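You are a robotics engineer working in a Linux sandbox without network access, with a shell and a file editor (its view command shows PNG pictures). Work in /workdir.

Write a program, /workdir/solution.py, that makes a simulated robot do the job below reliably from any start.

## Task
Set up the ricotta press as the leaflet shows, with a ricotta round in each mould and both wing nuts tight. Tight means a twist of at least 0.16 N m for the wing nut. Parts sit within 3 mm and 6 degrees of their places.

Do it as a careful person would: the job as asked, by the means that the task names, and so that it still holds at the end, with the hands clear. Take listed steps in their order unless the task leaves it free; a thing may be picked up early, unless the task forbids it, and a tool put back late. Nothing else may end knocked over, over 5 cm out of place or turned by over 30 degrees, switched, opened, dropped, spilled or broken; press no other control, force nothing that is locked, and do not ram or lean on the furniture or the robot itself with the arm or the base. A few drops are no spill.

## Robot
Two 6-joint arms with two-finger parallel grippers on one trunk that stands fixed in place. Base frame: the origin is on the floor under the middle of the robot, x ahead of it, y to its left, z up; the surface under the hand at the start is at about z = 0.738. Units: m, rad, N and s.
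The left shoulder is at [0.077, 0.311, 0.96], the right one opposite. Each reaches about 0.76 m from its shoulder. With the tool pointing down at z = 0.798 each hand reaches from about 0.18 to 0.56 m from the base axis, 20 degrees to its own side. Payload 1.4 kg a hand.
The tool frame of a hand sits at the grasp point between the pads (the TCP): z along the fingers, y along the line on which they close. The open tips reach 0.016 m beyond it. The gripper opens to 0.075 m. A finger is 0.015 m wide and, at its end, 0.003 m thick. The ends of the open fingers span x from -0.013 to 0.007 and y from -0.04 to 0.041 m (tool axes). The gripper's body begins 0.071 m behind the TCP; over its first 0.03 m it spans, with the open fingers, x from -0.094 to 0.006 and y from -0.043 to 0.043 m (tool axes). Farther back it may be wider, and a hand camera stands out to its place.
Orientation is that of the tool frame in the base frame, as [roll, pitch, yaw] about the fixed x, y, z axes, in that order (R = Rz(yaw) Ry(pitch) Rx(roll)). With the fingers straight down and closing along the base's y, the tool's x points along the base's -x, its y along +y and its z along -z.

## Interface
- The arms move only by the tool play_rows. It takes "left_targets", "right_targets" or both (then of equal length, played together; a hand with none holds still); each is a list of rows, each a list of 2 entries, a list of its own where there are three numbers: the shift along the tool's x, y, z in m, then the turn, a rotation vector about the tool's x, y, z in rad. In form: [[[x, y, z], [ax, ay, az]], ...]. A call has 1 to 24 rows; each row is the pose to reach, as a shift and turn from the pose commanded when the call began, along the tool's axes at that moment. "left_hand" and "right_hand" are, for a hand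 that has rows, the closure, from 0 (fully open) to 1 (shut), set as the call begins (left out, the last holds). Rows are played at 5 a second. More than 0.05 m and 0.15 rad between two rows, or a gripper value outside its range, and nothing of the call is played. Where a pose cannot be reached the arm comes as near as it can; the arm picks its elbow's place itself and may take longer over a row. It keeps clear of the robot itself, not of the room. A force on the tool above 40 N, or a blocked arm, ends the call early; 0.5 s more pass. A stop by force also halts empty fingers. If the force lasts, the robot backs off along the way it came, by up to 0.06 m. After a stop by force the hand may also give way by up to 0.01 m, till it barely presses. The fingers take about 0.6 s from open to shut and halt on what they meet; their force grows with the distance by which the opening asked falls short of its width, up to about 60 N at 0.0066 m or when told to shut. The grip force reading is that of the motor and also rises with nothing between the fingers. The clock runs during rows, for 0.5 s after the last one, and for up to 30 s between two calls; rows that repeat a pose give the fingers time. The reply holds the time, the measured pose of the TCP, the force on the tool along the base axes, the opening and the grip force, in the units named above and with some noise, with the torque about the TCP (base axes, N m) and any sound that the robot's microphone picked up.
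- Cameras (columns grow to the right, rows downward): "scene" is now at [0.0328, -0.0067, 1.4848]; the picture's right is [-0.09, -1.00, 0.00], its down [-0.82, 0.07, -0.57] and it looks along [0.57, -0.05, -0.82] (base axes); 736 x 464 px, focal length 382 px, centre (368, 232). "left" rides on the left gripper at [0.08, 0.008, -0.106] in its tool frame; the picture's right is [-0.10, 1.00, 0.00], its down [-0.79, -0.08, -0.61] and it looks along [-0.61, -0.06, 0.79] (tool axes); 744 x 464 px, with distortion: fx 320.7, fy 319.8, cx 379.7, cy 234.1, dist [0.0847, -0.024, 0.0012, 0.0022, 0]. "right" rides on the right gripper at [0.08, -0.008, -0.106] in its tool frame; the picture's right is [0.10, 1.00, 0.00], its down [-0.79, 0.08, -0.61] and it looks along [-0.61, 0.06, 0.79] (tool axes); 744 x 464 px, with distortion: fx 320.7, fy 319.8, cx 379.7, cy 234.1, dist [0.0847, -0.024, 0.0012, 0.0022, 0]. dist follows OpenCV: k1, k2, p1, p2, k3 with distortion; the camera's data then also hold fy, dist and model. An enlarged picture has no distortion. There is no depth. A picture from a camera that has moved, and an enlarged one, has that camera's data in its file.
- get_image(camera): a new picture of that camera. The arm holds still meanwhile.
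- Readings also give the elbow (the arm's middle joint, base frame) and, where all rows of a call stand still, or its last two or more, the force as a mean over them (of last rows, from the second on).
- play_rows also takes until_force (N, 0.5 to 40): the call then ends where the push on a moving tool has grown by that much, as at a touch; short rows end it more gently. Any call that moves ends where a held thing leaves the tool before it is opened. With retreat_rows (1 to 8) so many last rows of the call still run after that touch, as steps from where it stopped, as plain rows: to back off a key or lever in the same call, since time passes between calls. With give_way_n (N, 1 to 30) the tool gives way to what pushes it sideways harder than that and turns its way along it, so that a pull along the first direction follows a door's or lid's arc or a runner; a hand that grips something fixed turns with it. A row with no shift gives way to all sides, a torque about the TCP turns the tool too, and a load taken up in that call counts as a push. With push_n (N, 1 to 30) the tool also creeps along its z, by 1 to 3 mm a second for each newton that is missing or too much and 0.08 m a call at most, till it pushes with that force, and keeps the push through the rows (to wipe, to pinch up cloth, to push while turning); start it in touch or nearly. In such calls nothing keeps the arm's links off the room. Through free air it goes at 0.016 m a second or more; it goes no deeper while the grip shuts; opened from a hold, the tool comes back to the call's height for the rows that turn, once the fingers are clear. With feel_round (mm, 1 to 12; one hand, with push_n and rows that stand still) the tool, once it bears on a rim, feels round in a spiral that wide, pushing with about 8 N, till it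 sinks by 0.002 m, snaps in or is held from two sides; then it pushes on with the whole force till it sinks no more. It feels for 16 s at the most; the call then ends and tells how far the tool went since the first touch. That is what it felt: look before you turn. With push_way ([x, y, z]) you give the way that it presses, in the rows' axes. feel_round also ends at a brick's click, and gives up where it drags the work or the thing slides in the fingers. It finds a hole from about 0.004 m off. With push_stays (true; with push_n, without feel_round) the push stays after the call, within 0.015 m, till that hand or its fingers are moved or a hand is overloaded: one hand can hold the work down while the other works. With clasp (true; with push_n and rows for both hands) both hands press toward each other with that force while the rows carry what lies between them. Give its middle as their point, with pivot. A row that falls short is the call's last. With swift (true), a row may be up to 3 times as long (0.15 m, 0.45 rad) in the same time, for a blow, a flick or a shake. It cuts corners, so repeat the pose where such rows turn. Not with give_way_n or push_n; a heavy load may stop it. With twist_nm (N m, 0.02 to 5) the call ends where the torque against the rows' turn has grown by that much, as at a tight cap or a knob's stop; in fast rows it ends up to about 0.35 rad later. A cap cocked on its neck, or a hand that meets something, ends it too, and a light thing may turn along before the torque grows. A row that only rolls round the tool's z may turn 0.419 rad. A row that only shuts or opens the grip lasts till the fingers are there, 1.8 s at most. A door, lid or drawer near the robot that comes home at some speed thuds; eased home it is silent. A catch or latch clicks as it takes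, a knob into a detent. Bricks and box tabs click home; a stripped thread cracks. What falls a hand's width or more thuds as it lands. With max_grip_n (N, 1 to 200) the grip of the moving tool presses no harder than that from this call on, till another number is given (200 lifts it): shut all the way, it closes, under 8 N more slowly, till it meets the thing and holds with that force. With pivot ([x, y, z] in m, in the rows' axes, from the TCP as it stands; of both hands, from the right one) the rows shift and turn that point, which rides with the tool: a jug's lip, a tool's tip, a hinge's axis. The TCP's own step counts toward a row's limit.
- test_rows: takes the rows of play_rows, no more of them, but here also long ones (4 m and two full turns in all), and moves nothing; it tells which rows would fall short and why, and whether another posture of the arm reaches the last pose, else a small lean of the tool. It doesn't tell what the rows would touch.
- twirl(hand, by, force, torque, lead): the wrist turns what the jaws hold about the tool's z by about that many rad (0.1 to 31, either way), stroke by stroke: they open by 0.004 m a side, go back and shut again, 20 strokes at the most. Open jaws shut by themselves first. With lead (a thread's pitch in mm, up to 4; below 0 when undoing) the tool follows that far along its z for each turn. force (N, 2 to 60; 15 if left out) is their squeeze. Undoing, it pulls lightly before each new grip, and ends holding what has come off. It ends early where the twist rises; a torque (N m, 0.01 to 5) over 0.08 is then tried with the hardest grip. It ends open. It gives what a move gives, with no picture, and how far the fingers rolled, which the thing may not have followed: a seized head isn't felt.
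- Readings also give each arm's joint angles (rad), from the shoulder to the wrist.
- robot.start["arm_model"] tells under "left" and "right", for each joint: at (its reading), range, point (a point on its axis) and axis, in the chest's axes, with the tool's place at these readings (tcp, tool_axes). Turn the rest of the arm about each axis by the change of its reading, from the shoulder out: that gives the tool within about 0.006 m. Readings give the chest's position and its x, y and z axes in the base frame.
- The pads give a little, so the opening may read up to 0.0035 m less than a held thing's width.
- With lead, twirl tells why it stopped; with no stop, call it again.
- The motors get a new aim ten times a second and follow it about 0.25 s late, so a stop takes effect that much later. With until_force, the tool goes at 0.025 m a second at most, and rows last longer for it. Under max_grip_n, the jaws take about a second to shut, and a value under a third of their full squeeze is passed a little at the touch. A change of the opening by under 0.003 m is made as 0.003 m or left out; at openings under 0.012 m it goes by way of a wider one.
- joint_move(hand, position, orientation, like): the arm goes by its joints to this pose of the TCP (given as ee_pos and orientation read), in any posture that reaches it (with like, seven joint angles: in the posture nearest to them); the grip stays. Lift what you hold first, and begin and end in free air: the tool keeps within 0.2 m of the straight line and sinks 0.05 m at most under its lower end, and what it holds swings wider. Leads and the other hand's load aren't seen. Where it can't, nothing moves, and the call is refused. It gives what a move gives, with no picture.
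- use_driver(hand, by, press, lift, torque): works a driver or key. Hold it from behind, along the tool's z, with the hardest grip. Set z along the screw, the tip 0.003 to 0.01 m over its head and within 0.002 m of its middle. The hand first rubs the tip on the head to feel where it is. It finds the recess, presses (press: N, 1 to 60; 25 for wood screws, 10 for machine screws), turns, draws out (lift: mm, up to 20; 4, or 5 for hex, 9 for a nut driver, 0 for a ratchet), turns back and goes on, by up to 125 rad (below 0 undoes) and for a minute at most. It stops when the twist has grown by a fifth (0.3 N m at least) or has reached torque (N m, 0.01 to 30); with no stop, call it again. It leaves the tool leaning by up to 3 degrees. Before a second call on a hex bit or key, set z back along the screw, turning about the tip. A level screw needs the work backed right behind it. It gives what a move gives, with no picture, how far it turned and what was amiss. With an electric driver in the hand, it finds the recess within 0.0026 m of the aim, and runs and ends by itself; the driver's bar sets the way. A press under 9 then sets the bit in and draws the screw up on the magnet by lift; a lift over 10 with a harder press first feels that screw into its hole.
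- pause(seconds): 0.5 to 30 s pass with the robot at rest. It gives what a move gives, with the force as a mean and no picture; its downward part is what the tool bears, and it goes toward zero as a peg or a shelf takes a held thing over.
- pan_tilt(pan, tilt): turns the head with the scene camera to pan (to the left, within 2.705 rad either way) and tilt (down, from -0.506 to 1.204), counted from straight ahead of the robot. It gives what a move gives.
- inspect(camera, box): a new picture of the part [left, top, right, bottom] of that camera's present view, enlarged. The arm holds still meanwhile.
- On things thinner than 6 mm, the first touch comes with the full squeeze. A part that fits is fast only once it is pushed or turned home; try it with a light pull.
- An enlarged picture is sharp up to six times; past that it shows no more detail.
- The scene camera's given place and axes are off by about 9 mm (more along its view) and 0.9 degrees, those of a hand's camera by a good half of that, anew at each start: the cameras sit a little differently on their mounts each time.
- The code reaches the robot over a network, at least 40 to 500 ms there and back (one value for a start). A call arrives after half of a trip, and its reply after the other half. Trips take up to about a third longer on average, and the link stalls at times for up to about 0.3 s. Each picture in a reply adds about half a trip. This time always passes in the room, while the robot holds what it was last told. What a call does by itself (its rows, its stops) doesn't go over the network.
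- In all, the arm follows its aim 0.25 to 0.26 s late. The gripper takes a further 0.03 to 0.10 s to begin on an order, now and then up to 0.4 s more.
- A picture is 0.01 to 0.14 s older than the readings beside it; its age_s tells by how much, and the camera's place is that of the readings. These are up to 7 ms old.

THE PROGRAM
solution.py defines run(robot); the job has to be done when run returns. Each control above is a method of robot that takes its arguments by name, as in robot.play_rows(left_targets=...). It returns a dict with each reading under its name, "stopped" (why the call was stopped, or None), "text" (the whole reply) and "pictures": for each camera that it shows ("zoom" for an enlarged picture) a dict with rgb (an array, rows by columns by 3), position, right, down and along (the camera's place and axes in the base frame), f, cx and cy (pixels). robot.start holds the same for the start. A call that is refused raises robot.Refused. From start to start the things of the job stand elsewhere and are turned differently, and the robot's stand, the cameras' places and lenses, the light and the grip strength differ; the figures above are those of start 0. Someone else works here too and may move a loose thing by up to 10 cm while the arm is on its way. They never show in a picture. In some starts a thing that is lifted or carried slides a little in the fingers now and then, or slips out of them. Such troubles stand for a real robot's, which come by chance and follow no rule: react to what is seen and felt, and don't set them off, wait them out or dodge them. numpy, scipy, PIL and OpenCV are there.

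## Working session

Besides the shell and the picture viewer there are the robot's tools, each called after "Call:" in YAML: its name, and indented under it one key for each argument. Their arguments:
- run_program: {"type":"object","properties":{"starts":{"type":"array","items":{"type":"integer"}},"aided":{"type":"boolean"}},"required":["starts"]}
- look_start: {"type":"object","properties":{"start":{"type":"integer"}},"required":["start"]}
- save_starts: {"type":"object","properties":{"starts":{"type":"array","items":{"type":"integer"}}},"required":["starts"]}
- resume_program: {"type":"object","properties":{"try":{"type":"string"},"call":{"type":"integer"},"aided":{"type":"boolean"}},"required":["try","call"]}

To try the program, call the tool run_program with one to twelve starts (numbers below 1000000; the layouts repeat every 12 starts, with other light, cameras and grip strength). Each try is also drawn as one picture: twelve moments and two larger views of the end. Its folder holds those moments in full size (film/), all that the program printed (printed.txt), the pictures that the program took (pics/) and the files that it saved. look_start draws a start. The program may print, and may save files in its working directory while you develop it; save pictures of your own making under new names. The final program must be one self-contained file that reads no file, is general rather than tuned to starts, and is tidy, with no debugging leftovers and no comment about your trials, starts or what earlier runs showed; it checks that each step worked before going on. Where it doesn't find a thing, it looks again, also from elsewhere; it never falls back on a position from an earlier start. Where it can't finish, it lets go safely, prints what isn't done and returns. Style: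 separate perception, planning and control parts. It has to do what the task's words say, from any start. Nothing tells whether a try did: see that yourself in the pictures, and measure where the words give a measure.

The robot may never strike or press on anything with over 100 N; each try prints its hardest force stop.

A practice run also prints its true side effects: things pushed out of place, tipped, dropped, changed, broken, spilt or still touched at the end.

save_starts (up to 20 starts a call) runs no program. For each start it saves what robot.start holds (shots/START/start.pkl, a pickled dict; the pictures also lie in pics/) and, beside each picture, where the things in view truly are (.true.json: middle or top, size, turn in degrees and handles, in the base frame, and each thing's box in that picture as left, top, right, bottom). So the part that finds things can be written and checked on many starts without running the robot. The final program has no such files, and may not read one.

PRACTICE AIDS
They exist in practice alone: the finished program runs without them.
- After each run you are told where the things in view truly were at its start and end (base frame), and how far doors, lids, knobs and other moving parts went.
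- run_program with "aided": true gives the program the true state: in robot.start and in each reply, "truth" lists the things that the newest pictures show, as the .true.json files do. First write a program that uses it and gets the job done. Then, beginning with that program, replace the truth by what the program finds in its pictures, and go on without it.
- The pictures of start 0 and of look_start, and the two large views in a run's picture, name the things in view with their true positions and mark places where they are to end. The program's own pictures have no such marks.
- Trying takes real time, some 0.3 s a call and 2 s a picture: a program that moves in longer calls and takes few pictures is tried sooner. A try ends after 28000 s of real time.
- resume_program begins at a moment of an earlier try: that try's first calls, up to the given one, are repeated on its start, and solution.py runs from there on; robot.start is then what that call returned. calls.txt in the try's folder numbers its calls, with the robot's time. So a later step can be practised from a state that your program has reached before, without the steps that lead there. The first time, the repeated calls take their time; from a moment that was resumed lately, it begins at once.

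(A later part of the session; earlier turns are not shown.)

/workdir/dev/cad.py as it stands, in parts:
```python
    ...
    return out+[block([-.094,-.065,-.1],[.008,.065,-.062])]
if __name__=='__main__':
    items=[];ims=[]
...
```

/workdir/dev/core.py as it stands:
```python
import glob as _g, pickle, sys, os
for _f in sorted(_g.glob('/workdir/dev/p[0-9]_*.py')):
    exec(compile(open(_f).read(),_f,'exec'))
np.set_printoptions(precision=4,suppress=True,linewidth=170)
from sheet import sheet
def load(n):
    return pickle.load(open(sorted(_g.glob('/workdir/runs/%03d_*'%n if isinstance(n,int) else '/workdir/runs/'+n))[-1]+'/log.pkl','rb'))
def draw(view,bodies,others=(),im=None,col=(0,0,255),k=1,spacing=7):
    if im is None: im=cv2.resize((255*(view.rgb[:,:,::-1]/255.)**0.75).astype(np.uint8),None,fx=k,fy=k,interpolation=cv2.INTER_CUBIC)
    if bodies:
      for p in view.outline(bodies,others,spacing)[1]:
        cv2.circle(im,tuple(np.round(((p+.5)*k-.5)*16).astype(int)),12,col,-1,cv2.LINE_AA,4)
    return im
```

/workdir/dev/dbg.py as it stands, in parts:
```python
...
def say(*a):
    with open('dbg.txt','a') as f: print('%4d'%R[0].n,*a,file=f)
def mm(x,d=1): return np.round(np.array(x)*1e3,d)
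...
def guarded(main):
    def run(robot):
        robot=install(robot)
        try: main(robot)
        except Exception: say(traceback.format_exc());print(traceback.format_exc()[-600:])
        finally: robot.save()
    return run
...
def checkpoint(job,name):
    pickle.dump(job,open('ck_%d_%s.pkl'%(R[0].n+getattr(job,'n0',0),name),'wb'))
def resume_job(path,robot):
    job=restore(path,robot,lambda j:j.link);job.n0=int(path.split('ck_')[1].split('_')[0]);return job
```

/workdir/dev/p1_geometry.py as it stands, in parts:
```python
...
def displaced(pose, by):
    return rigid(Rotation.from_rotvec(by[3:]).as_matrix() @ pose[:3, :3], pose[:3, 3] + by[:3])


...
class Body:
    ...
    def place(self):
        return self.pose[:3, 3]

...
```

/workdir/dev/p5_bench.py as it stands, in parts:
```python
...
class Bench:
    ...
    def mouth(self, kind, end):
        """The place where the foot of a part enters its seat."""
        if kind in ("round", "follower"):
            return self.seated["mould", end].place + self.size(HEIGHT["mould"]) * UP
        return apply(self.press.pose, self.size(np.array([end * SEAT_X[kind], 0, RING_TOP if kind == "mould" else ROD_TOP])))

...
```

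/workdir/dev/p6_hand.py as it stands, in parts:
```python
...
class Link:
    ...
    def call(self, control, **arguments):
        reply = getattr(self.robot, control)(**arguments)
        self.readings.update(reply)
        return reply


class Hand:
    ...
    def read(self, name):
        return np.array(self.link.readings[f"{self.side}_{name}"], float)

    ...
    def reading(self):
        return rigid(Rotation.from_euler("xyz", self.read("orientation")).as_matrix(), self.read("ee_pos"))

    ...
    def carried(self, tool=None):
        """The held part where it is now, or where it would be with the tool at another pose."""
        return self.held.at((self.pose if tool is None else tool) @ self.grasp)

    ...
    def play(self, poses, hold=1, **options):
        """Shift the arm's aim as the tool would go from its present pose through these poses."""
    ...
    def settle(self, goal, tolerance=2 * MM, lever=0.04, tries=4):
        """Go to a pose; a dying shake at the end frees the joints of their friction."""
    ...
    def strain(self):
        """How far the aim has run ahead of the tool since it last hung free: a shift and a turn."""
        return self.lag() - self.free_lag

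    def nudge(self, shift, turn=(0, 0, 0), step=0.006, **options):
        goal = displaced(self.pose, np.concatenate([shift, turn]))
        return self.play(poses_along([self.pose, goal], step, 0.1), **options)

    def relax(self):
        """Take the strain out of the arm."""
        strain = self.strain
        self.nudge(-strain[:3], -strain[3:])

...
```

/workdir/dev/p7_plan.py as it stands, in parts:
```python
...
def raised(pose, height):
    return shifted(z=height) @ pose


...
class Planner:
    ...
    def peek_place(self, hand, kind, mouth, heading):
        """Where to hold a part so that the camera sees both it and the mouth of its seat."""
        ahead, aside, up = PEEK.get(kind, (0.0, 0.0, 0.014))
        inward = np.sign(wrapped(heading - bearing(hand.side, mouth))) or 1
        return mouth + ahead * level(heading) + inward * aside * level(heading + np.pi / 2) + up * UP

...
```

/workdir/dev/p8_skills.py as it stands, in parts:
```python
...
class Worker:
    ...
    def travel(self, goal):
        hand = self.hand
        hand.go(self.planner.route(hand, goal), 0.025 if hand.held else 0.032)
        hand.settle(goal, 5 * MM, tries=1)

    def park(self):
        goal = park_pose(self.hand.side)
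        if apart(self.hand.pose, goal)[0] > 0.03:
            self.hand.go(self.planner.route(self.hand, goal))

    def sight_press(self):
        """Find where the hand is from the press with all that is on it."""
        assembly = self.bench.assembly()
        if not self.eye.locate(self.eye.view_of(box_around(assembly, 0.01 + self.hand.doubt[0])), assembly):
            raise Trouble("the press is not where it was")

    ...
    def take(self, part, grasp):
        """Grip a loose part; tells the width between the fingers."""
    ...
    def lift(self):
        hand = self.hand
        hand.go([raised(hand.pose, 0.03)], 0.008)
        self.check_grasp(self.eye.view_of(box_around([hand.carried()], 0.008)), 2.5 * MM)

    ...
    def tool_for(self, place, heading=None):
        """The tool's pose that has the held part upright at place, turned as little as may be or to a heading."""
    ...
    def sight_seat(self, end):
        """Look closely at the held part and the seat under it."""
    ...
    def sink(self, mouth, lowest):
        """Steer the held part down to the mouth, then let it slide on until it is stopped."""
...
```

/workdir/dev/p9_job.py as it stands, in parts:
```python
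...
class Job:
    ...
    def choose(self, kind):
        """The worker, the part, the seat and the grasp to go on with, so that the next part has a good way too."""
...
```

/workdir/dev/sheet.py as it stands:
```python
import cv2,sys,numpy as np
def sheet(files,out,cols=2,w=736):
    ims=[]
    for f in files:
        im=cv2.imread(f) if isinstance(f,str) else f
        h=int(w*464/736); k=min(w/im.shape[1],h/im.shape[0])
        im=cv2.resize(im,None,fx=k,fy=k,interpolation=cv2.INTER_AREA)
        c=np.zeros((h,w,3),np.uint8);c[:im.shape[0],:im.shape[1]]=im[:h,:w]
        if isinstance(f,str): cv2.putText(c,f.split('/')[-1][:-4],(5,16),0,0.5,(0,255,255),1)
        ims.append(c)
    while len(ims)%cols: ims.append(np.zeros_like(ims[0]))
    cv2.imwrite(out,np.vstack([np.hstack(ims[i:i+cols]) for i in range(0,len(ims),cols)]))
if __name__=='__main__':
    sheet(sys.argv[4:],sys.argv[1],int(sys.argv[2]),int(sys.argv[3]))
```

```bash
cd /workdir; grep -v -E "settle|fit " runs/015_start5/dbg.txt | sed -e 's/stroke \([0-9]*\) z.s \([0-9.]*\).*\(\[(.nut., \[0\..*\)/stroke \1 \2 \3/' | cut -c1-210 | sed -n '34,140p'
```

```text
 103      turned -182.0 strain [ 0.8 -1.2  0.2] [ 0.3 -0.4 -0.8] F [2.6 0.  2.4] M [-0.01  0.03  0.08] op 16.2
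 108 stroke 11 162.1 [('nut', [0.376, -0.09, 0.898], -53.0, 0), ('nut', [0.371, 0.102, 0.904], -118.0, 0)] [('press', [0.38, 0.006, 0.816], 91.0, 0)]
 111 shut right p [383.4 -91.  915.7] ori [  0.1   0.  126.4] strain [ 0.5  0.7 -0.2] [ 0.2 -0.2  0.4] F [-0.5  0.3  1.1] M [-0.03  0.04 -0.01] op 16.2
 112      turned -2.9 strain [ 1.   0.3 -0.4] [ 0.3 -0.2 -0.8] F [-0.5 -1.9 -0.8] M [-0.08  0.11  0.08] op 16.2
 113      turned -6.9 strain [ 0.9  0.4 -0.3] [ 0.2  0.1 -0.8] F [-0.7 -2.4 -0.3] M [-0.09  0.19  0.02] op 16.5
 114      turned -11.3 strain [ 0.9  0.3 -0.6] [ 0.2  0.1 -0.5] F [ 2.3 -0.1  0.2] M [-0.03  0.11  0.08] op 16.5
 115      turned -15.3 strain [ 0.6  0.7 -0.5] [ 0.4  0.2 -0.6] F [-1.9 -2.4  0.4] M [-0.03 -0.05  0.05] op 16.5
 116      turned -19.4 strain [ 0.6  0.9 -0.7] [ 0.3  0.2 -0.6] F [-0.3 -0.5 -0.2] M [-0.03  0.05  0.05] op 16.5
 117      turned -23.0 strain [ 0.5  1.1 -0.7] [ 0.1  0.3 -1.1] F [-1.3 -2.9  0.4] M [-0.08  0.12  0.05] op 16.5
 118      turned -27.3 strain [ 0.6  0.9 -0.8] [ 0.1  0.4 -0.8] F [-1.1 -1.3 -0.3] M [-0.07  0.15  0.01] op 16.5
 119      turned -31.3 strain [ 0.6  0.9 -0.9] [-0.   0.4 -0.9] F [-1.  -2.4  0.9] M [-0.08  0.19  0.04] op 16.5
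 120      turned -35.5 strain [ 0.6  0.7 -0.9] [ 0.   0.5 -0.7] F [-0.4 -1.6  0. ] M [-0.03  0.17  0.07] op 16.5
 121      turned -39.7 strain [ 0.5  0.9 -1.2] [ 0.2  0.5 -0.6] F [ 0.2 -0.9  0.3] M [-0.03  0.04  0.04] op 16.5
 122      turned -43.6 strain [ 0.4  0.9 -1.1] [ 0.1  0.5 -0.8] F [1.  0.  1.6] M [0.02 0.02 0.09] op 16.5
 123      turned -47.4 strain [ 0.5  0.8 -1.1] [ 0.1  0.6 -1.1] F [-0.9 -1.3  0.3] M [-0.05  0.08  0.04] op 16.5
 124      turned -51.6 strain [ 0.6  0.7 -1.2] [ 0.2  0.5 -0.9] F [-2.7 -1.8  0. ] M [-0.03 -0.01  0.07] op 16.5
 125      turned -55.6 strain [ 0.3  0.8 -1.2] [ 0.1  0.7 -1. ] F [-0.7  0.   0.6] M [-0.02  0.07  0.06] op 16.5
 126      turned -59.8 strain [ 0.   0.5 -1.5] [ 0.1  0.7 -0.9] F [0.3 1.4 1.5] M [-0.05  0.    0.05] op 16.5
 127      turned -63.8 strain [ 0.3  0.5 -1.4] [ 0.2  0.8 -0.9] F [-2.4 -2.3 -1.2] M [-0.06  0.09  0.08] op 16.5
 128      turned -67.6 strain [ 0.5  0.1 -1.4] [ 0.2  0.5 -1.2] F [-2.5 -3.5 -0.8] M [0.04 0.07 0.06] op 16.2
 129      turned -72.0 strain [ 0.6  0.  -1.6] [ 0.2  0.5 -0.9] F [-2.1 -2.3 -1.3] M [0.05 0.04 0.04] op 16.2
 130      turned -75.9 strain [ 0.2  0.4 -1.5] [ 0.   0.6 -1.1] F [-1.9 -1.1 -0.4] M [-0.02 -0.01  0.09] op 16.2
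 131      turned -80.0 strain [ 0.2  0.5 -1.6] [ 0.1  0.6 -1.1] F [-2.7 -2.  -0.3] M [-0.02  0.06  0.06] op 16.2
 132      turned -83.9 strain [ 0.3  0.6 -1.6] [ 0.1  0.4 -1.2] F [-2.2 -1.4 -1.1] M [-0.03  0.    0.1 ] op 16.2
 133      turned -87.8 strain [ 0.4  0.6 -1.6] [ 0.1  0.5 -1.4] F [-1.7 -1.2  0.2] M [0.07 0.05 0.14] op 16.2
 134      turned -92.2 strain [ 0.6  0.5 -1.6] [ 0.2  0.5 -1.1] F [-0.4 -2.2  0. ] M [0.09 0.09 0.06] op 16.2
 135      turned -96.2 strain [ 0.6  0.7 -1.7] [-0.1  0.3 -1.1] F [-1.7 -0.9  0.2] M [-0.01 -0.01  0.05] op 15.8
 136      turned -100.1 strain [ 0.6  0.6 -1.7] [ 0.   0.2 -1.3] F [-4.1 -2.7 -0.7] M [0.04 0.01 0.14] op 15.8
 137      turned -103.9 strain [ 0.4  0.4 -1.6] [ 0.1  0.2 -1.6] F [-0.8 -1.2 -0.7] M [0.05 0.03 0.13] op 15.8
 138      turned -107.8 strain [ 0.2  0.3 -1.7] [ 0.3  0.3 -1.8] F [-0.4 -1.6 -0.8] M [0.1  0.07 0.18] op 15.8
 139      turned -111.5 strain [-0.1  0.4 -1.6] [ 0.1  0.2 -2.1] F [1.9 0.1 0.2] M [0.09 0.05 0.18] op 15.8
 140      turned -115.7 strain [-0.2  0.1 -1.6] [ 0.2  0.1 -2.1] F [ 0.6 -0.2 -0.7] M [ 0.05 -0.01  0.21] op 16.2
 141      turned -119.3 strain [-0.3 -0.1 -1.5] [ 0.4  0.3 -2.5] F [2.2 2.1 2.5] M [0.   0.03 0.29] op 16.2
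 142      turned -123.1 strain [-0.2 -0.2 -1.5] [ 0.4  0.2 -2.8] F [1.9 1.5 1.9] M [-0.1  -0.19  0.33] op 16.2
 143      turned -126.9 strain [ 0.  -0.1 -1.3] [ 0.2  0.8 -3. ] F [4.1 2.7 1.9] M [-0.25  0.17  0.45] op 16.2
 144 [('nut', [0.376, -0.09, 0.897], -159.0, 0), ('nut', [0.371, 0.102, 0.904], -118.0, 0)] [('press', [0.38, 0.006, 0.816], 91.0, 0)]
 145 relaxed right p [383.2 -90.5 916.3] ori [-0.7 -0.1  0.2] strain [ 0.4 -0.3  0.1] [ 0.2  0.1 -0.8] F [2.2 0.8 0.7] M [-0.11  0.15  0.17] op 16.2
 147 [('nut', [0.376, -0.09, 0.897], -159.0, 0), ('nut', [0.371, 0.102, 0.904], -118.0, 0)] [('press', [0.38, 0.006, 0.816], 91.0, 0)]
 149 tilt 0.0 (np.float64(0.0), np.float64(0.2))
 155 stroke 0 168.5 [('nut', [0.376, -0.09, 0.897], -159.0, 0), ('nut', [0.371, 0.102, 0.904], -118.0, 0)] [('press', [0.38, 0.006, 0.816], 91.0, 0)]
 158 shut left p [377.8 102.7 921.8] ori [ 0.  -0.2 50.9] strain [ 0.1 -0.  -0. ] [ 0.  0. -0.] F [-0.5  0.4 -0.4] M [-0.06 -0.08 -0.01] op 16.2
 159      turned -172.0 strain [-2.2 -0.5  0.7] [-0.3 -0.  -0.7] F [ 2.3 -2.8  1. ] M [ 0.08 -0.05  0.08] op 15.8
 164 stroke 1 168.1 [('nut', [0.376, -0.09, 0.897], -159.0, 0), ('nut', [0.371, 0.102, 0.904], 73.0, 0)] [('press', [0.38, 0.006, 0.816], 91.0, 0)]
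 167 shut left p [378.2 103.3 920.2] ori [ 0.1 -0.1 62.2] strain [0.8 0.4 0.1] [-0.1 -0.1  0.2] F [-2.3  0.4 -0.1] M [-0.02 -0.11 -0.03] op 15.8
 168      turned -183.2 strain [ 0.3  1.6 -0. ] [ 0.2 -0.1 -0.6] F [ 1.8 -1.7  0.1] M [ 0.07 -0.08  0.03] op 15.8
 173 stroke 2 167.3 [('nut', [0.376, -0.09, 0.897], -159.0, 0), ('nut', [0.371, 0.102, 0.903], -106.0, 0)] [('press', [0.38, 0.006, 0.816], 91.0, 0)]
 176 shut left p [378.7 103.2 918.5] ori [ 0.1 -0.1 62.4] strain [-0.4  0.1 -0.5] [-0.   0.2  0.1] F [ 0.   0.5 -0.7] M [-0.06 -0.15  0.  ] op 15.8
 177      turned -183.4 strain [-1.9 -0.1 -0.4] [-0.1  0.5 -0.7] F [-0.3  0.7  0.6] M [ 0.   -0.08  0.04] op 15.8
 182 stroke 3 166.5 [('nut', [0.376, -0.09, 0.897], -159.0, 0), ('nut', [0.372, 0.102, 0.902], 74.0, 0)] [('press', [0.38, 0.006, 0.816], 91.0, 0)]
 185 shut left p [377.9 102.3 920.6] ori [ 0.2  0.1 62.6] strain [ 1.7 -0.8  0.2] [-0.2 -0.5  0.1] F [-1.4  0.5 -0.1] M [-0.04 -0.01  0.  ] op 15.8
 186      turned -183.8 strain [1.4 0.1 0.2] [-0.1 -0.5 -0.5] F [ 4.1 -1.6  1.5] M [-0.03 -0.01  0.03] op 15.8
 191 stroke 4 165.9 [('nut', [0.376, -0.09, 0.897], -159.0, 0), ('nut', [0.372, 0.102, 0.902], -106.0, 0)] [('press', [0.38, 0.006, 0.816], 91.0, 0)]
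 194 shut left p [377.9 102.5 921.2] ori [-0.2 -0.  59.3] strain [ 1.  -0.6 -0.3] [-0.2 -0.2  0.1] F [-0.9  0.9 -0.5] M [-0.01 -0.03 -0.02] op 15.8
 195      turned -180.1 strain [ 0.1 -0.1 -0.2] [-0.  -0.4 -0.9] F [ 1.5 -1.8  1.9] M [-0.11 -0.17  0.02] op 15.8
 202 stroke 5 165.2 [('nut', [0.376, -0.09, 0.897], -159.0, 0), ('nut', [0.372, 0.102, 0.901], 75.0, 0)] [('press', [0.38, 0.006, 0.816], 91.0, 0)]
 205 shut left p [378.8 102.7 919.2] ori [ 0.2 -0.1 63.1] strain [ 0.1  0.2 -0.9] [-0.2 -0.   0.2] F [1.6 0.2 0.8] M [-0.05 -0.06 -0.03] op 15.8
 207      turned -184.2 strain [-1.   2.2 -1.5] [ 0.4 -0.3 -0.5] F [ 1.1 -2.   0.6] M [-0.08 -0.12  0.05] op 15.8
 212 stroke 6 164.9 [('nut', [0.376, -0.09, 0.897], -159.0, 0), ('nut', [0.372, 0.102, 0.901], -106.0, 0)] [('press', [0.38, 0.006, 0.816], 91.0, 0)]
 215 shut left p [377.6 102.5 918.6] ori [ 0.2 -0.  73.7] strain [-1.2  0.3 -0.1] [ 0.   0.2 -0.3] F [-0.2  0.1 -0.6] M [ 0.05  0.   -0.01] op 16.2
 217      turned -194.8 strain [-2.4 -0.8 -0.6] [-0.2  0.1 -1. ] F [ 3.7 -3.5  0.6] M [ 0.06 -0.05  0.07] op 16.2
 222 stroke 7 163.7 [('nut', [0.376, -0.09, 0.897], -159.0, 0), ('nut', [0.372, 0.102, 0.9], 60.0, 0)] [('press', [0.381, 0.006, 0.816], 91.0, 0)]
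 225 shut left p [378.2 102.5 919.6] ori [-0.2  0.1 58.8] strain [ 0.2  0.4 -0.3] [-0.   0.2  0.2] F [ 0.7 -0.5  0.3] M [0.02 0.   0.01] op 16.2
 226      turned -179.7 strain [-0.4  2.   0.3] [ 0.4 -0.2 -0.8] F [ 0.9 -1.6  1.6] M [-0.1  -0.14  0.01] op 16.2
 231 stroke 8 162.9 [('nut', [0.376, -0.09, 0.897], -159.0, 0), ('nut', [0.372, 0.102, 0.899], -117.0, 0)] [('press', [0.381, 0.006, 0.816], 91.0, 0)]
 234 shut left p [378.2 102.4 917.7] ori [ 0.  -0.1 61.6] strain [ 1.1 -0.2  0. ] [-0.1 -0.2  0.1] F [-1.3  1.   0. ] M [ 0.   -0.01  0.  ] op 16.5
 235      turned -182.3 strain [-0.9  0.5  1. ] [-0.2  0.1 -1. ] F [ 1.3 -0.5  1.9] M [-0.09 -0.11  0.05] op 16.5
 240 stroke 9 162.2 [('nut', [0.376, -0.09, 0.897], -159.0, 0), ('nut', [0.372, 0.102, 0.899], 61.0, 0)] [('press', [0.381, 0.006, 0.816], 91.0, 0)]
 243 shut left p [378.2 102.5 917.1] ori [-0.2  0.  60.5] strain [-0.3  0.7 -0.6] [0.2 0.  0.1] F [-1.3  1.2 -0.3] M [ 0.03 -0.02  0.03] op 16.2
 244      turned -181.7 strain [-1.5  2.2  0.3] [ 0.1  0.3 -0.5] F [ 1.9 -1.3  1.7] M [-0.07 -0.04  0.05] op 16.5
 249 stroke 10 161.5 [('nut', [0.376, -0.09, 0.897], -159.0, 0), ('nut', [0.373, 0.102, 0.898], -120.0, 0)] [('press', [0.381, 0.006, 0.816], 91.0, 0)]
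 252 shut left p [378.2 102.8 915.5] ori [ 0.1 -0.1 59.5] strain [ 0.9 -0.1 -0. ] [-0.1 -0.2 -0. ] F [-1.4  1.3 -0.4] M [-0.02 -0.07 -0.01] op 16.5
 253      turned -180.6 strain [0.9 2.1 0.8] [ 0.4 -0.3 -0.7] F [ 1.9 -2.4  0.7] M [-0.03 -0.03  0.05] op 16.5
 258 stroke 11 160.5 [('nut', [0.376, -0.09, 0.897], -159.0, 0), ('nut', [0.373, 0.102, 0.898], 60.0, 0)] [('press', [0.381, 0.006, 0.816], 91.0, 0)]
 261 shut left p [378.6 102.9 915. ] ori [ 0.1  0.1 59.5] strain [1.2 0.4 0.3] [-0.1 -0.2  0.1] F [-0.3 -0.3  0.6] M [-0.02 -0.05  0.01] op 16.5
 262    STOP play_rows stopped in row 16 (left hand): the torque grew by the amount asked; the commanded pose is now the measured one
 262      turned -115.9 strain [0. 0. 0.] [ 0. -0.  0.] F [ 0.7  0.7 -0.5] M [ 0.    0.05 -0.06] op 15.8
 262 time_s: 1578.7
left_ee_pos: [0.3775, 0.1023, 0.9058]
left_orientation: [3.14, -0.058, 2.131]
left_force: [0.7, 0.7, -0.5]
left_moment: [0.0, 0.05, -0.06]
left_opening: 0.0158
left_finger_force: 27.2
left_joint angles: [0.613, 0.632, 0.0, 1.299, 1.264, 1.593, -0.398]
left_elbow: [0.2041, 0.1991, 1.1732]
right_ee_pos: [0.183, -0.462, 0.9893]
right_orientation: [3.116, 0.164, -2.723]
right_force: [0.1, 0.0, -0.1]
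right_moment: [0.01, 0.01, -0.02]
right_opening: 0.0749
right_finger_force: 0.0
right_joint angles: [-0.85, -0.237, 0.0, 1.976, 1.377, 1.407, -1.269]
right_elbow: [0.0321, -0.2691, 1.2168]
left joints allow a turn about the tool's z of: [1.571, -2.443]
chest position: [-0.0, 0.0001, 0.9601]
chest axes: [[1.0, 0.0, 0.0], [0.0, 1.0, 0.0], [0.0, 0.0, 1.0]]
head pan, tilt: [0.002, 0.998]
stopped in row 16 (left hand): the torque grew by the amount asked; the commanded pose is now the measured one
 263 [('nut', [0.376, -0.09, 0.897], -159.0, 0), ('nut', [0.374, 0.102, 0.897], -41.0, 0)] [('press', [0.381, 0.007, 0.816], 91.0, 0)]
 264 relaxed left p [380.9 101.2 913. ] ori [ -0.2  -0.3 -56.4] strain [-0.  -0.1 -0.1] [-0.  0.  0.] F [-0.2  0.5 -0.3] M [-0.05  0.06 -0.08] op 15.8
 266 [('nut', [0.376, -0.09, 0.897], -159.0, 0), ('nut', [0.374, 0.102, 0.897], -41.0, 0)] [('press', [0.381, 0.007, 0.816], 91.0, 0)]
 268 [('mould', [39.0, 8.0, 26.0], 0), ('follower', [39.0, 7.0, 74.0], 0), ('spacer', [100.0, 7.0, 140.0], 0), ('mould', [-40.0, 6.0, 26.0], 0), ('follower', [-40.0, 7.0, 74.0], 0), ('spacer', [-100.0, 7.0, 140
```

```bash
cd /workdir
cat > solution.py <<'EOF'
import sys; sys.path.insert(0,'/workdir/dev')
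from dbg import *
def run(robot): guarded(main)(robot)
def spiral(p,R,dz,n=23,per=7.3):
    out=[]
    for i in range(n):
        r=R*min(1,(i+2)/5,(n-1-i)/(n*.75))
        out.append(displaced(p,np.array([r*np.cos(2*np.pi*i/per),r*np.sin(2*np.pi*i/per),dz*(-1)**i*(i<n-1),0,0,0])))
    return out
def main(robot):
    job=resume_job('013_start5/ck_430_spacer.pkl',robot);bench=job.bench
    w,part,end,grasp=job.choose('nut');h=w.hand
    for o in job.workers:
        if o is not w: o.park()
    w.take(part,grasp);w.lift();heading=grasp.onward
    def peek(): return w.tool_for(job.planner.peek_place(h,'nut',bench.mouth('nut',end),heading),heading)
    w.travel(raised(peek(),.008));w.sight_press();checkpoint(job,'held')
    for method in 'SZF':
      for off in ((2.2,0),(0,2.2),(-2.2,0),(0,-2.2)):
        h.settle(peek());w.sight_seat(end);mouth=bench.mouth('nut',end);m2=mouth+np.array([*off,0])*MM
        h.settle(w.tool_for(m2+.008*UP),.8*MM);w.sink(m2,mouth[2]-.012)
        say('TRY',method,off,mm(h.carried().place-mouth))
        for k in range(3):
            if h.carried().place[2]<mouth[2]-.0035: break
            if method=='F':
                way=(h.reading[:3,:3].T@h.skew.T@-UP).tolist()
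                r=h.link.call('play_rows',**{h.side+'_targets':[[[0,0,0],[0,0,0]]]*3},push_n=3,feel_round=4,push_way=way)
                say([l for l in r['text'].splitlines() if not l.startswith(('left','right','chest','head'))]);h.aim=displaced(h.reading,h.free_lag)
            else: h.play(spiral(h.pose,(.005,.007,.009)[k],.004 if method=='Z' else 0))
            say('   after',k,mm(h.carried().place-mouth),'strain',mm(h.strain[:3]),'F',h.read('force'))
        h.relax()
        for k in range(4):
            d=mouth[2]+.012-h.carried().place[2]
            if d>.004 and h.strain[2]<.015: h.nudge(min(d,.012)*UP)
        say('   up',mm(h.carried().place-mouth),'strain',mm(h.strain[:3]))
        if h.carried().place[2]<mouth[2]+.004: say('stuck');return
EOF
```

```text
(no output)
```

Call:
resume_program:
  try: "013_start5"
  call: 430
  aided: true

```text
start 5: the program ran to its end; ended at 1145 s after 268 calls; force stops 0; side effects: rp nut is still touched; picture: runs/016_start5/film.png
truly, at the start (base frame, m): press base middle [0.471, 0.001, 0.816], turned 20.0 degrees; cheese mould middle [0.628, 0.295, 0.765], turned -90.0 degrees; ricotta round middle [0.536, 0.295, 0.757], turned -90.0 degrees; wooden follower middle [0.445, 0.294, 0.76], turned -90.0 degrees; rod spacer middle [0.502, -0.299, 0.746], turned -90.0 degrees; cheese mould middle [0.628, 0.196, 0.765], turned -90.0 degrees; ricotta round middle [0.536, 0.196, 0.757], turned -90.0 degrees; wooden follower middle [0.445, 0.196, 0.76], turned -90.0 degrees; rod spacer middle [0.567, -0.298, 0.746], turned -90.0 degrees; pressing bar middle [0.466, -0.237, 0.744], turned 0.0 degrees; wing nut middle [0.432, -0.299, 0.747], turned -90.0 degrees; wing nut middle [0.367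, -0.299, 0.747], turned -90.0 degrees; press bar tray middle [0.467, -0.27, 0.738], turned -90.0 degrees; curd tray middle [0.536, 0.245, 0.738], turned -90.0 degrees
truly, at the end (base frame, m): press base middle [0.379, 0.006, 0.816], turned 91.0 degrees; cheese mould middle [0.371, 0.044, 0.786], turned -67.0 degrees; wooden follower middle [0.372, 0.043, 0.827], turned -128.0 degrees; rod spacer middle [0.371, 0.102, 0.876], turned -38.0 degrees; cheese mould middle [0.373, -0.033, 0.786], turned -140.0 degrees; ricotta round middle [0.373, 0.044, 0.782], turned -132.0 degrees; wooden follower middle [0.373, -0.032, 0.827], turned -166.0 degrees; pressing bar middle [0.373, 0.006, 0.859], turned 91.0 degrees; wing nut middle [0.432, -0.299, 0.747], turned -90.0 degrees; wing nut middle [0.371, 0.102, 0.904], turned -114.0 degrees; curd tray middle [0.536, 0.245, 0.738], turned -90.0 degrees; press bar tray middle [0.467, -0.27, 0.738], turned -90.0 degrees
```

```bash
cd /workdir; grep -E "TRY|after|up |stuck|\[.time|STOP|SOUND|fit (loc|weigh)" runs/016_start5/dbg.txt | cut -c1-330 | tail -75
```

```text
   4    fit locate         nut      2 sc 0.58 n 186 cost  1.0 [-2.   3.3  1.9] [1.7 0.1 0.5]
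   6    fit locate         nut      2 sc 0.49 n 191 cost  1.8 [-0.7  0.8 -1.4] [ 1.3 -0.4 -0.8]
  13    fit weigh_up_grasp nut      1 sc 0.52 n 240 cost  1.2 [0.1 1.1 0.3] [0.7 0.1 1.4]
  17    fit locate         press    12 sc 0.54 n 194 cost  2.5 [ 5.5 -9.2  4.1] [-1.3  0.9  1.8]
  19    fit weigh_up_grasp nut      1 sc 0.53 n 154 cost  1.1 [ 0.1  0.3 -0.7] [-0.1 -0.3 -0.6]
  19    fit locate         press    12 sc 0.50 n 236 cost  1.3 [-0.6  2.3 -2.3] [0.3 0.7 0.3]
  30 TRY S (2.2, 0) [ 2.   2.1 -5.9]
  33    up [ 0.7  1.3 11.4] strain [0.9 0.6 5.6]
  35    fit weigh_up_grasp nut      1 sc 0.52 n 152 cost  3.5 [0.3 0.4 0.2] [-0.4 -1.4  0.5]
  35    fit locate         press    12 sc 0.44 n 226 cost  1.2 [-1.4 -0.7  1.8] [ 0.5 -0.5 -0.9]
  47 TRY S (0, 2.2) [ 2.4  5.1 -5.8]
  50    up [ 2.2  4.6 13.2] strain [-0.   0.4  3.2]
  52    fit weigh_up_grasp nut      1 sc 0.53 n 153 cost  0.6 [ 0.2  0.1 -0.1] [ 0.7 -0.2  0.4]
  52    fit locate         press    12 sc 0.48 n 238 cost  5.6 [-2.2 -6.5  3.7] [-3.   0.2 -0.8]
  63 TRY S (-2.2, 0) [-2.3 -0.1 -0.7]
  64    after 0 [-1.1  1.7 -0.7] strain [-0.9 -2.1 -9.3] F [ 0.5 -0.4  2.4]
  65    after 1 [ 2.7  1.7 -6.5] strain [-4.6 -2.2 -3.4] F [2.7 2.1 3. ]
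  68    up [ 1.9  0.5 13.2] strain [0.7 0.9 2.2]
  70    fit weigh_up_grasp nut      1 sc 0.55 n 154 cost  5.8 [ 0.4  0.6 -0.1] [ 2.  -0.7  1.6]
  70    fit locate         press    12 sc 0.55 n 229 cost  0.5 [ 3.9  1.5 -1.8] [ 0.5 -0.6  0.6]
  81 TRY S (0, -2.2) [ 0.8 -1.7  0.3]
  82    after 0 [2.3 0.2 0.2] strain [ -2.6  -2.1 -10. ] F [0.1 0.  4. ]
  83    after 1 [ 2.7  2.  -6. ] strain [-3.  -4.  -3.8] F [0.3 1.1 0.3]
  86    up [ 2.6  1.8 11.2] strain [-0.   0.2  1.1]
  88    fit weigh_up_grasp nut      1 sc 0.54 n 154 cost  2.9 [0.1 0.1 0.2] [ 1.1 -0.5  1.3]
  88    fit locate         press    12 sc 0.55 n 231 cost  0.0 [ 0.4 -0.3  0. ] [ 0.  -0.2  0.1]
 100 TRY Z (2.2, 0) [ 2.6  2.  -5.9]
 103    up [ 2.9  3.5 16.4] strain [-0.5 -1.6 -0.6]
 105    fit weigh_up_grasp nut      1 sc 0.50 n 164 cost  7.9 [-0.   0.3  0.4] [ 1.4 -1.5  2.2]
 105    fit locate         press    12 sc 0.55 n 243 cost  0.0 [-0.1  0.   0.3] [-0.  -0.1 -0.1]
 114 TRY Z (0, 2.2) [-0.1  2.5  0.8]
 115    after 0 [ 1.8  2.7 -6. ] strain [-1.7 -1.8 -1.8] F [-1.  -1.  -0.3]
 118    up [ 2.7  3.5 14.7] strain [-0.9 -0.8 -3.8]
 123    fit weigh_up_grasp nut      1 sc 0.47 n 157 cost 11.1 [0.2 0.6 1.5] [ 2.9 -1.7  2.3]
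 123    fit locate         press    12 sc 0.52 n 226 cost  0.1 [-1.6 -0.5 -0.8] [0.1 0.3 0.1]
 133 TRY Z (-2.2, 0) [-1.1  0.5 -0.7]
 134    after 0 [ 1.8  3.4 -6.8] strain [-3.7 -3.  -2.4] F [-2.7 -3.4 -0.6]
 137    up [ 1.8  1.5 19. ] strain [-0.3  1.7 -1.8]
 142    fit weigh_up_grasp nut      1 sc 0.52 n 170 cost 27.4 [1.  1.2 5.4] [ 1.5 -2.   3.1]
 142    fit locate         press    12 sc 0.50 n 243 cost  0.4 [0.9 1.6 2.4] [ 0.2 -0.6 -0.4]
 152 TRY Z (0, -2.2) [ 0.5 -1.8  1.4]
 153    after 0 [-0.8 -2.3  0.5] strain [0. 0. 0.] F [-2.4 -2.4  2.1]
 154    after 1 [-0.3 -1.7  0.9] strain [0. 0. 0.] F [ 0.8 -1.3  7.6]
 155    after 2 [-0.5 -2.8  0. ] strain [0. 0. 0.] F [-2.2 -2.6  4.7]
 160    up [-0.3 -2.6  5.1] strain [1.2 2.4 6.8]
 165    fit weigh_up_grasp nut      1 sc 0.51 n 191 cost 13.2 [-1.5 -1.9 -2.4] [ 2.6 -0.1  1.1]
 165    fit locate         press    12 sc 0.54 n 237 cost  0.9 [-3.4 -3.2 -2.8] [-0.3  0.6  0.2]
 196 TRY F (2.2, 0) [-1.7 -4.7  0.5]
 197    STOP play_rows stopped in row 3 (right hand): it sank and bears again, or is held from two sides; the commanded pose is now the measured one
 197 ['time_s: 1068.1', 'the right tool went since the first touch: [-0.0159, -0.0131, -0.0335]', 'stopped in row 3 (right hand): it sank and bears again, or is held from two sides; the commanded pose is now the measured one']
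 197    after 0 [-19.4 -17.4 -31.5] strain [0. 0. 0.] F [0.  1.1 0.4]
 202    up [-19.5 -16.9  12.6] strain [ 0.  -0.5 -2.8]
 207    fit weigh_up_grasp nut      1 sc 0.54 n 228 cost  8.1 [-1.5 -2.3  3. ] [-0.1 -0.7 -0.3]
 207    fit locate         press    12 sc 0.61 n 149 cost  1.6 [ 5.1  6.1 -0.9] [ 1.6 -0.4  0.6]
 265 TRY F (0, 2.2) [  0.2  -0.3 -10. ]
 268    up [ 0.2 -0.2 -5.5] strain [-0.4 -0.3 19.3]
 268 stuck
```

```bash
cd /workdir/runs/016_start5/fit; python3 /workdir/dev/sheet.py /tmp/a.png 2 744 0019.jpg 0052.jpg 0088.jpg 0142.jpg
```

```text
(no output)
```

View /tmp/a.png

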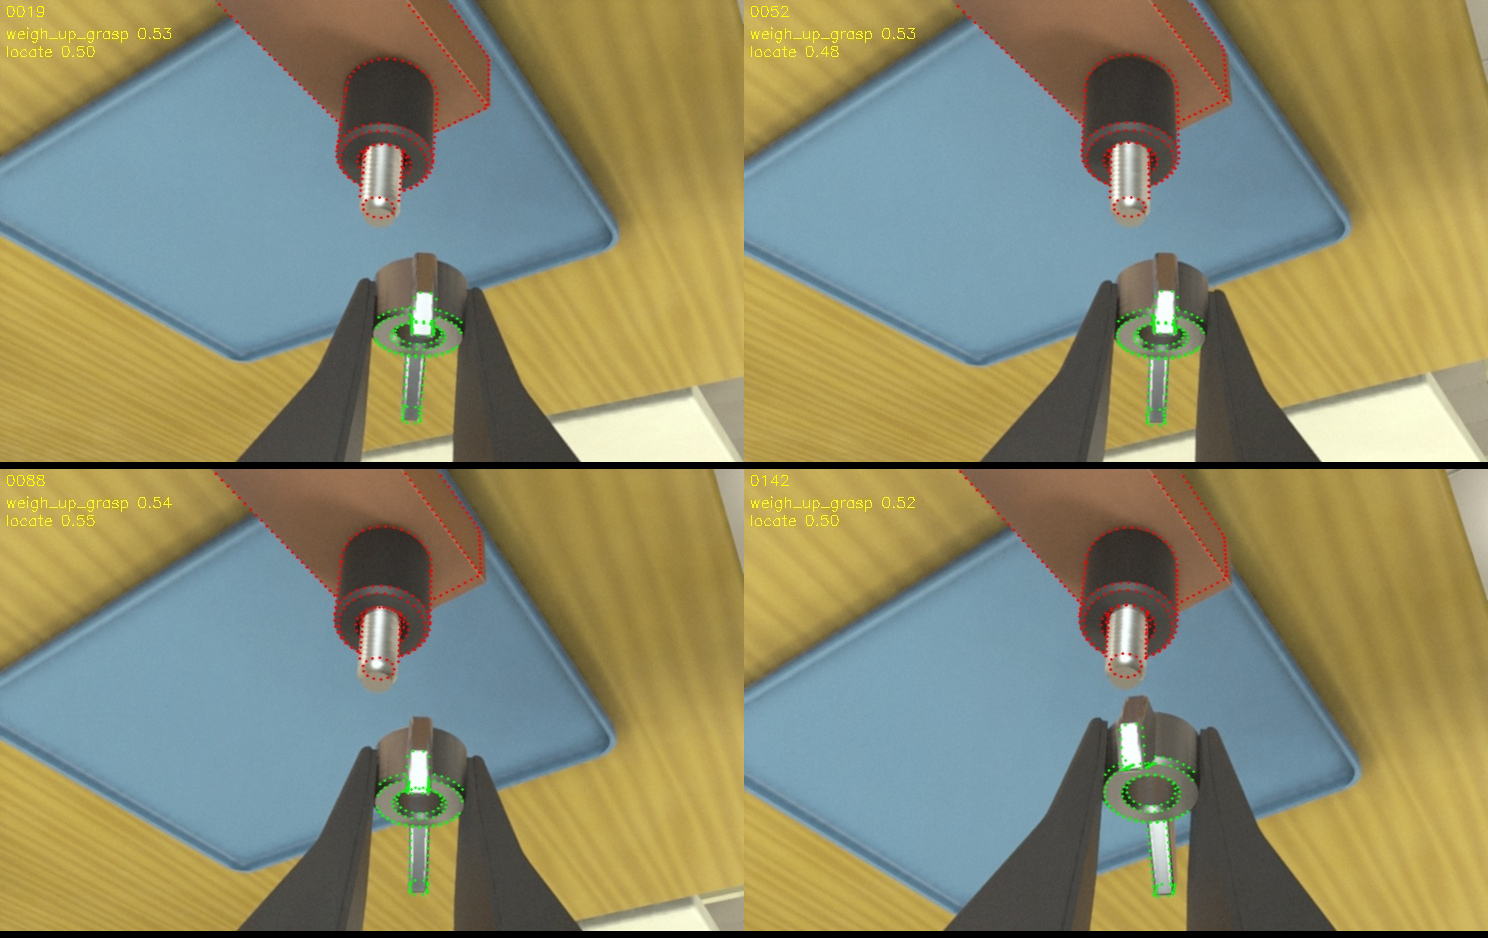

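```bash
cd /workdir; python3 - <<'EOF'
import json,numpy as np
R={}
for n in range(12):
    T=json.load(open(f'shots/{n}/pics/000_scene.true.json'))
    T=T if isinstance(T,list) else T.get('things',T)
    p=[t for t in T if t['name']=='press base'][0];s=p['size'][0]/.24
    for t in T: R.setdefault(t['name'],[]).append([*(np.array(t['size'])/s*1e3),(t['foot_top_z'][1]-t['foot_top_z'][0])/s*1e3,t['tilt']])
for k,v in R.items(): print(k,np.round(np.mean(v,0),2),np.round(np.std(v,0),2))
print(p)
EOF
python3 - <<'EOF'
import cv2
a=cv2.imread('/workdir/runs/016_start5/pics/'+sorted(__import__('os').listdir('/workdir/runs/016_start5/pics'))[0])
print(sorted(__import__('os').listdir('/workdir/runs/016_start5/pics'))[:30])
EOF
```

```text
press base [240.   149.98 174.61 174.77   0.  ] [0.   0.35 0.4  0.42 0.  ]
cheese mould [57.94 57.94 59.96 60.11  0.  ] [0.26 0.26 0.34 0.48 0.  ]
ricotta round [49.01 49.01 43.84 44.16  0.  ] [0.35 0.35 0.27 0.4  0.  ]
wooden follower [50.32 50.32 49.99 50.07  0.  ] [0.26 0.26 0.33 0.38 0.  ]
rod spacer [19.93 19.93 19.93 20.11  0.  ] [0.28 0.28 0.28 0.34 0.  ]
pressing bar [232.05  32.09  16.04  16.21   0.  ] [0.49 0.3  0.21 0.25 0.  ]
wing nut [43.84 17.99 21.96 22.03  0.  ] [0.27 0.23 0.27 0.37 0.  ]
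press bar tray [144.8  295.29  11.78  11.78   0.  ] [ 9.1  18.38  1.06  1.06  0.  ]
curd tray [194.55 292.17  11.46  11.62   0.  ] [14.06 14.45  0.89  0.96  0.  ]
leaflet [428.94 197.11 270.64 271.66   0.  ] [0. 0. 0. 0. 0.]
{'name': 'press base', 'centre': [0.566, -0.177, 0.833], 'size': [0.258, 0.161, 0.188], 'yaw': -102.0, 'tilt': 0, 'foot_top_z': [0.739, 0.927], 'box': [282, 119, 392, 195]}
['483_zoom.json', '483_zoom.png', '487_zoom.json', '487_zoom.png', '489_zoom.json', '489_zoom.png', '497_zoom.json', '497_zoom.png', '501_zoom.json', '501_zoom.png', '503_zoom.json', '503_zoom.png', '519_zoom.json', '519_zoom.png', '537_zoom.json', '537_zoom.png', '556_zoom.json', '556_zoom.png', '575_zoom.json', '575_zoom.png', '592_zoom.json', '592_zoom.png', '611_zoom.json', '611_zoom.png', '630_zoom.json', '630_zoom.png', '654_zoom.json', '654_zoom.png', '697_zoom.json', '697_zoom.png']
```

```bash
cd /workdir; python3 - <<'EOF'
import cv2,numpy as np
a=cv2.imread('runs/016_start5/pics/503_zoom.png')[30:430,260:520]
b=cv2.imread('runs/013_start5/fit/0508.jpg')[60:460,220:480]
import glob
f=sorted(glob.glob('runs/013_start5/pics/*zoom.png'))
c=cv2.imread(f[-3])[60:460,220:480]
g=lambda x:cv2.resize((255*(x/255.)**.75).astype(np.uint8),None,fx=2.2,fy=2.2,interpolation=cv2.INTER_CUBIC)
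cv2.imwrite('/tmp/a.png',np.hstack([g(a),g(c),cv2.resize(b,None,fx=2.2,fy=2.2,interpolation=cv2.INTER_CUBIC)]))
EOF
```

```text
(no output)
```

View /tmp/a.png

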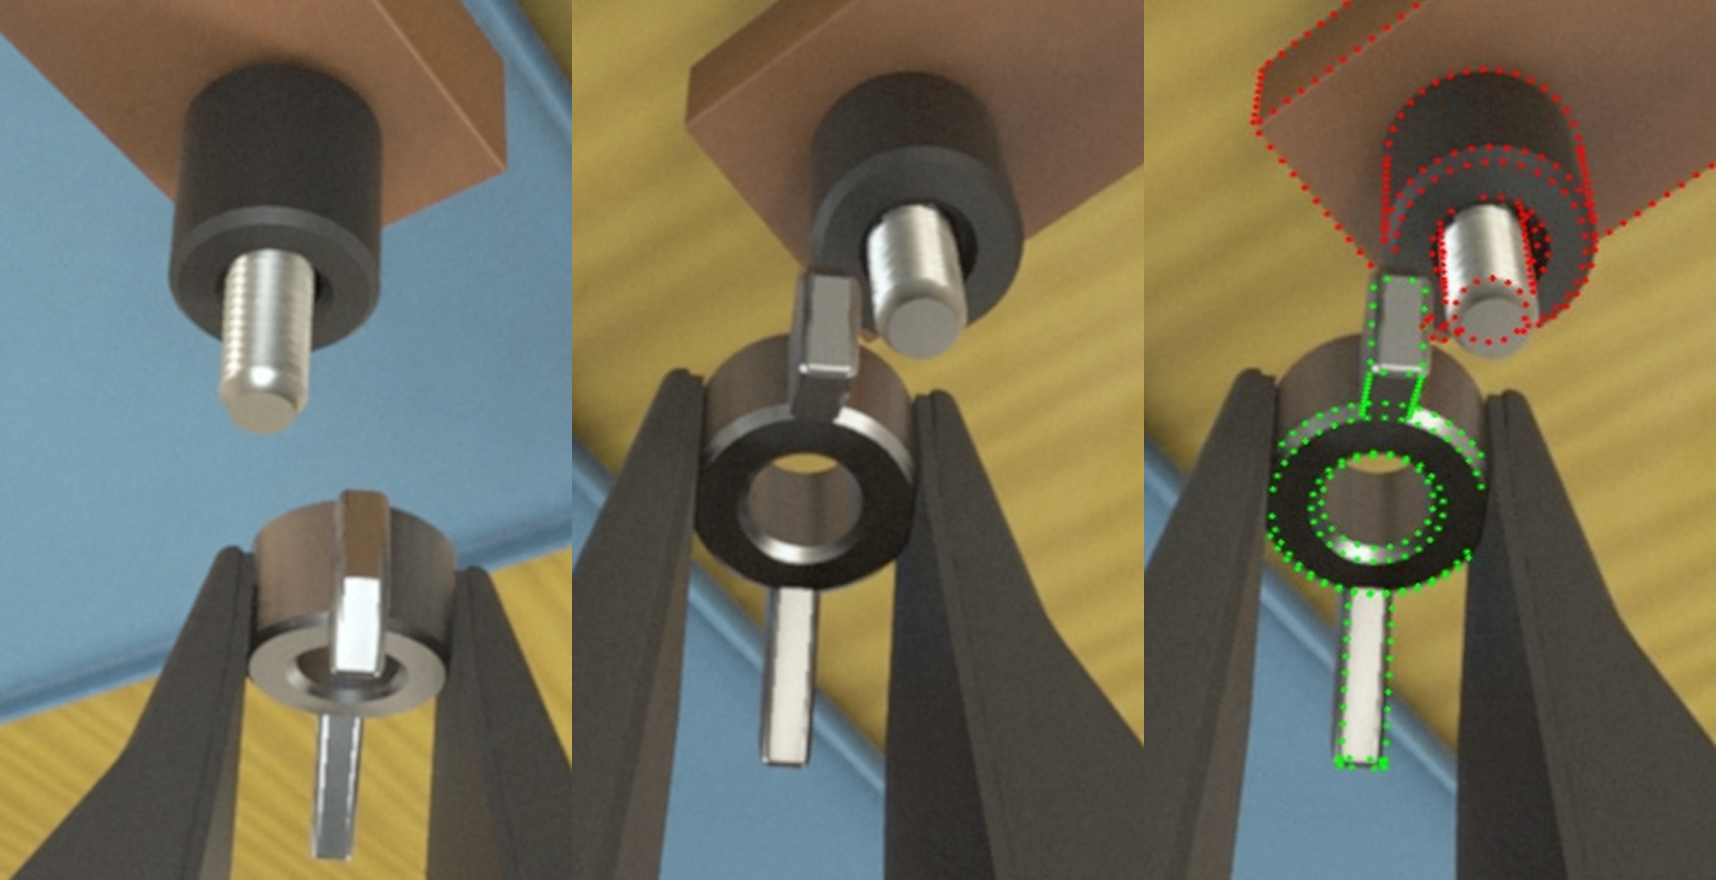

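```bash
cd /workdir; cat > dev/replay.py <<'EOF'
"""python3 replay.py RUN : re-run RUN's solution.py against its logged replies; dumps every search() to /tmp/fits_RUN.pkl"""
import sys,os,pickle,importlib.util
sys.path.insert(0,'/workdir/dev')
import core,dbg
class Fake:
    class Refused(Exception): pass
    def __init__(s,log): s.start=log[0][2];s.log=log;s.i=0
    def __getattr__(s,n):
        if n.startswith('__'): raise AttributeError(n)
        def f(**k):
            s.i+=1
            if s.i>=len(s.log) or s.log[s.i][0]!=n: raise SystemExit('diverged at %d'%s.i)
            return s.log[s.i][2]
        return f
def replay(run,src=None):
    log=core.load(run);d='/tmp/replay_'+run;os.makedirs(d,exist_ok=True);os.chdir(d)
    if os.path.exists('dbg.txt'): os.remove('dbg.txt')
    fits=[];real=core.search
    def search(views,bodies,frame,spread,*a,**k):
        f=real(views,bodies,frame,spread,*a,**k);v=views[0]
        import copy;w=copy.copy(v);w._slopes=None;w.__dict__.pop('im',None)
        fits.append(dict(n=dbg.R[0].n,who=sys._getframe(2).f_code.co_name,view=w,bodies=[b.at(b.pose) for b in bodies],frame=frame,spread=spread,others=[b.at(b.pose) for b in (a[0] if a else k.get('others',()))],fit=f,truth=dbg.R[0].truth))
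        return f
    core.search=search
    g={};exec(compile(open(src or '/workdir/runs/%s/solution.py'%run).read(),'s','exec'),g)
    try: g['run'](Fake(log))
    except SystemExit as e: print(e)
    pickle.dump(fits,open('/tmp/fits_%s.pkl'%run,'wb'));print(run,len(fits))
if __name__=='__main__': replay(*sys.argv[1:])
EOF
cd /tmp; (time python3 /workdir/dev/replay.py 013_start5) 2>&1 | tail -5 & (python3 /workdir/dev/replay.py 015_start5; python3 /workdir/dev/replay.py 016_start5;  python3 /workdir/dev/replay.py 013_start3) 2>&1 | tail; wait
```

```text
013_start5 0

real	0m0.672s
user	0m0.485s
sys	0m0.044s
  File "/workdir/dev/p6_hand.py", line 160, in calibrate
    view = self.view_of(apply(tool, grid([0.007], [-0.055, 0.055], [0.03, -0.025])))
  File "/workdir/dev/p6_hand.py", line 151, in view_of
    view = self.camera.enlarge(apply(inverse(self.pose_for(hand.pose)), points))
  File "/workdir/dev/p5_bench.py", line 87, in enlarge
    return View(self.link.call("inspect", camera=self.name, box=box)["pictures"]["zoom"])
                ~~~~~~~~~~~~~~~~~~~~~~~~~~~~~~~~~~~~~~~~~~~~~~~~~~~~^^^^^^^^^^^^
KeyError: 'pictures'

013_start3 0
```

```bash
cd /workdir; ls runs/013_start5/pics | head -20; cat runs/013_start5/pics/$(ls runs/013_start5/pics | grep zoom.json | head -1); head -20 runs/013_start5/calls.txt | cut -c1-150; grep -c inspect runs/016_start5/calls.txt; grep -n inspect runs/016_start5/calls.txt | tail -3 | cut -c1-100;  ls runs/016_start5/pics | tail -3
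```

```text
000_left.json
000_left.png
000_right.json
000_right.png
000_scene.json
000_scene.png
003_zoom.json
003_zoom.png
007_zoom.json
007_zoom.png
009_scene.json
009_scene.png
010_zoom.json
010_zoom.png
011_zoom.json
011_zoom.png
012_zoom.json
012_zoom.png
013_zoom.json
013_zoom.png
{"position": [0.1047, 0.5091, 1.0902], "right": [0.511, 0.8594, 0.0175], "down": [0.5727, -0.3556, 0.7385], "along": [0.641, -0.3673, -0.674], "f": 729.2, "cx": 367.1, "cy": 255.3, "age_s": 0.039}1 2.0 s play_rows
2 4.5 s play_rows
3 4.6 s inspect
4 7.1 s play_rows
5 9.5 s play_rows
6 9.7 s inspect
7 11.3 s pan_tilt
8 11.5 s get_image
9 11.7 s inspect
10 12.7 s inspect
11 12.9 s inspect
12 13.1 s inspect
13 13.3 s inspect
14 17.7 s play_rows
15 23.2 s play_rows
16 25.7 s play_rows
17 25.8 s inspect
18 29.4 s play_rows
19 32.4 s play_rows
20 34.3 s play_rows
93
572:572 997.7 s inspect
595:595 1021.9 s inspect
637:637 1077.8 s inspect
654_zoom.png
697_zoom.json
697_zoom.png
```

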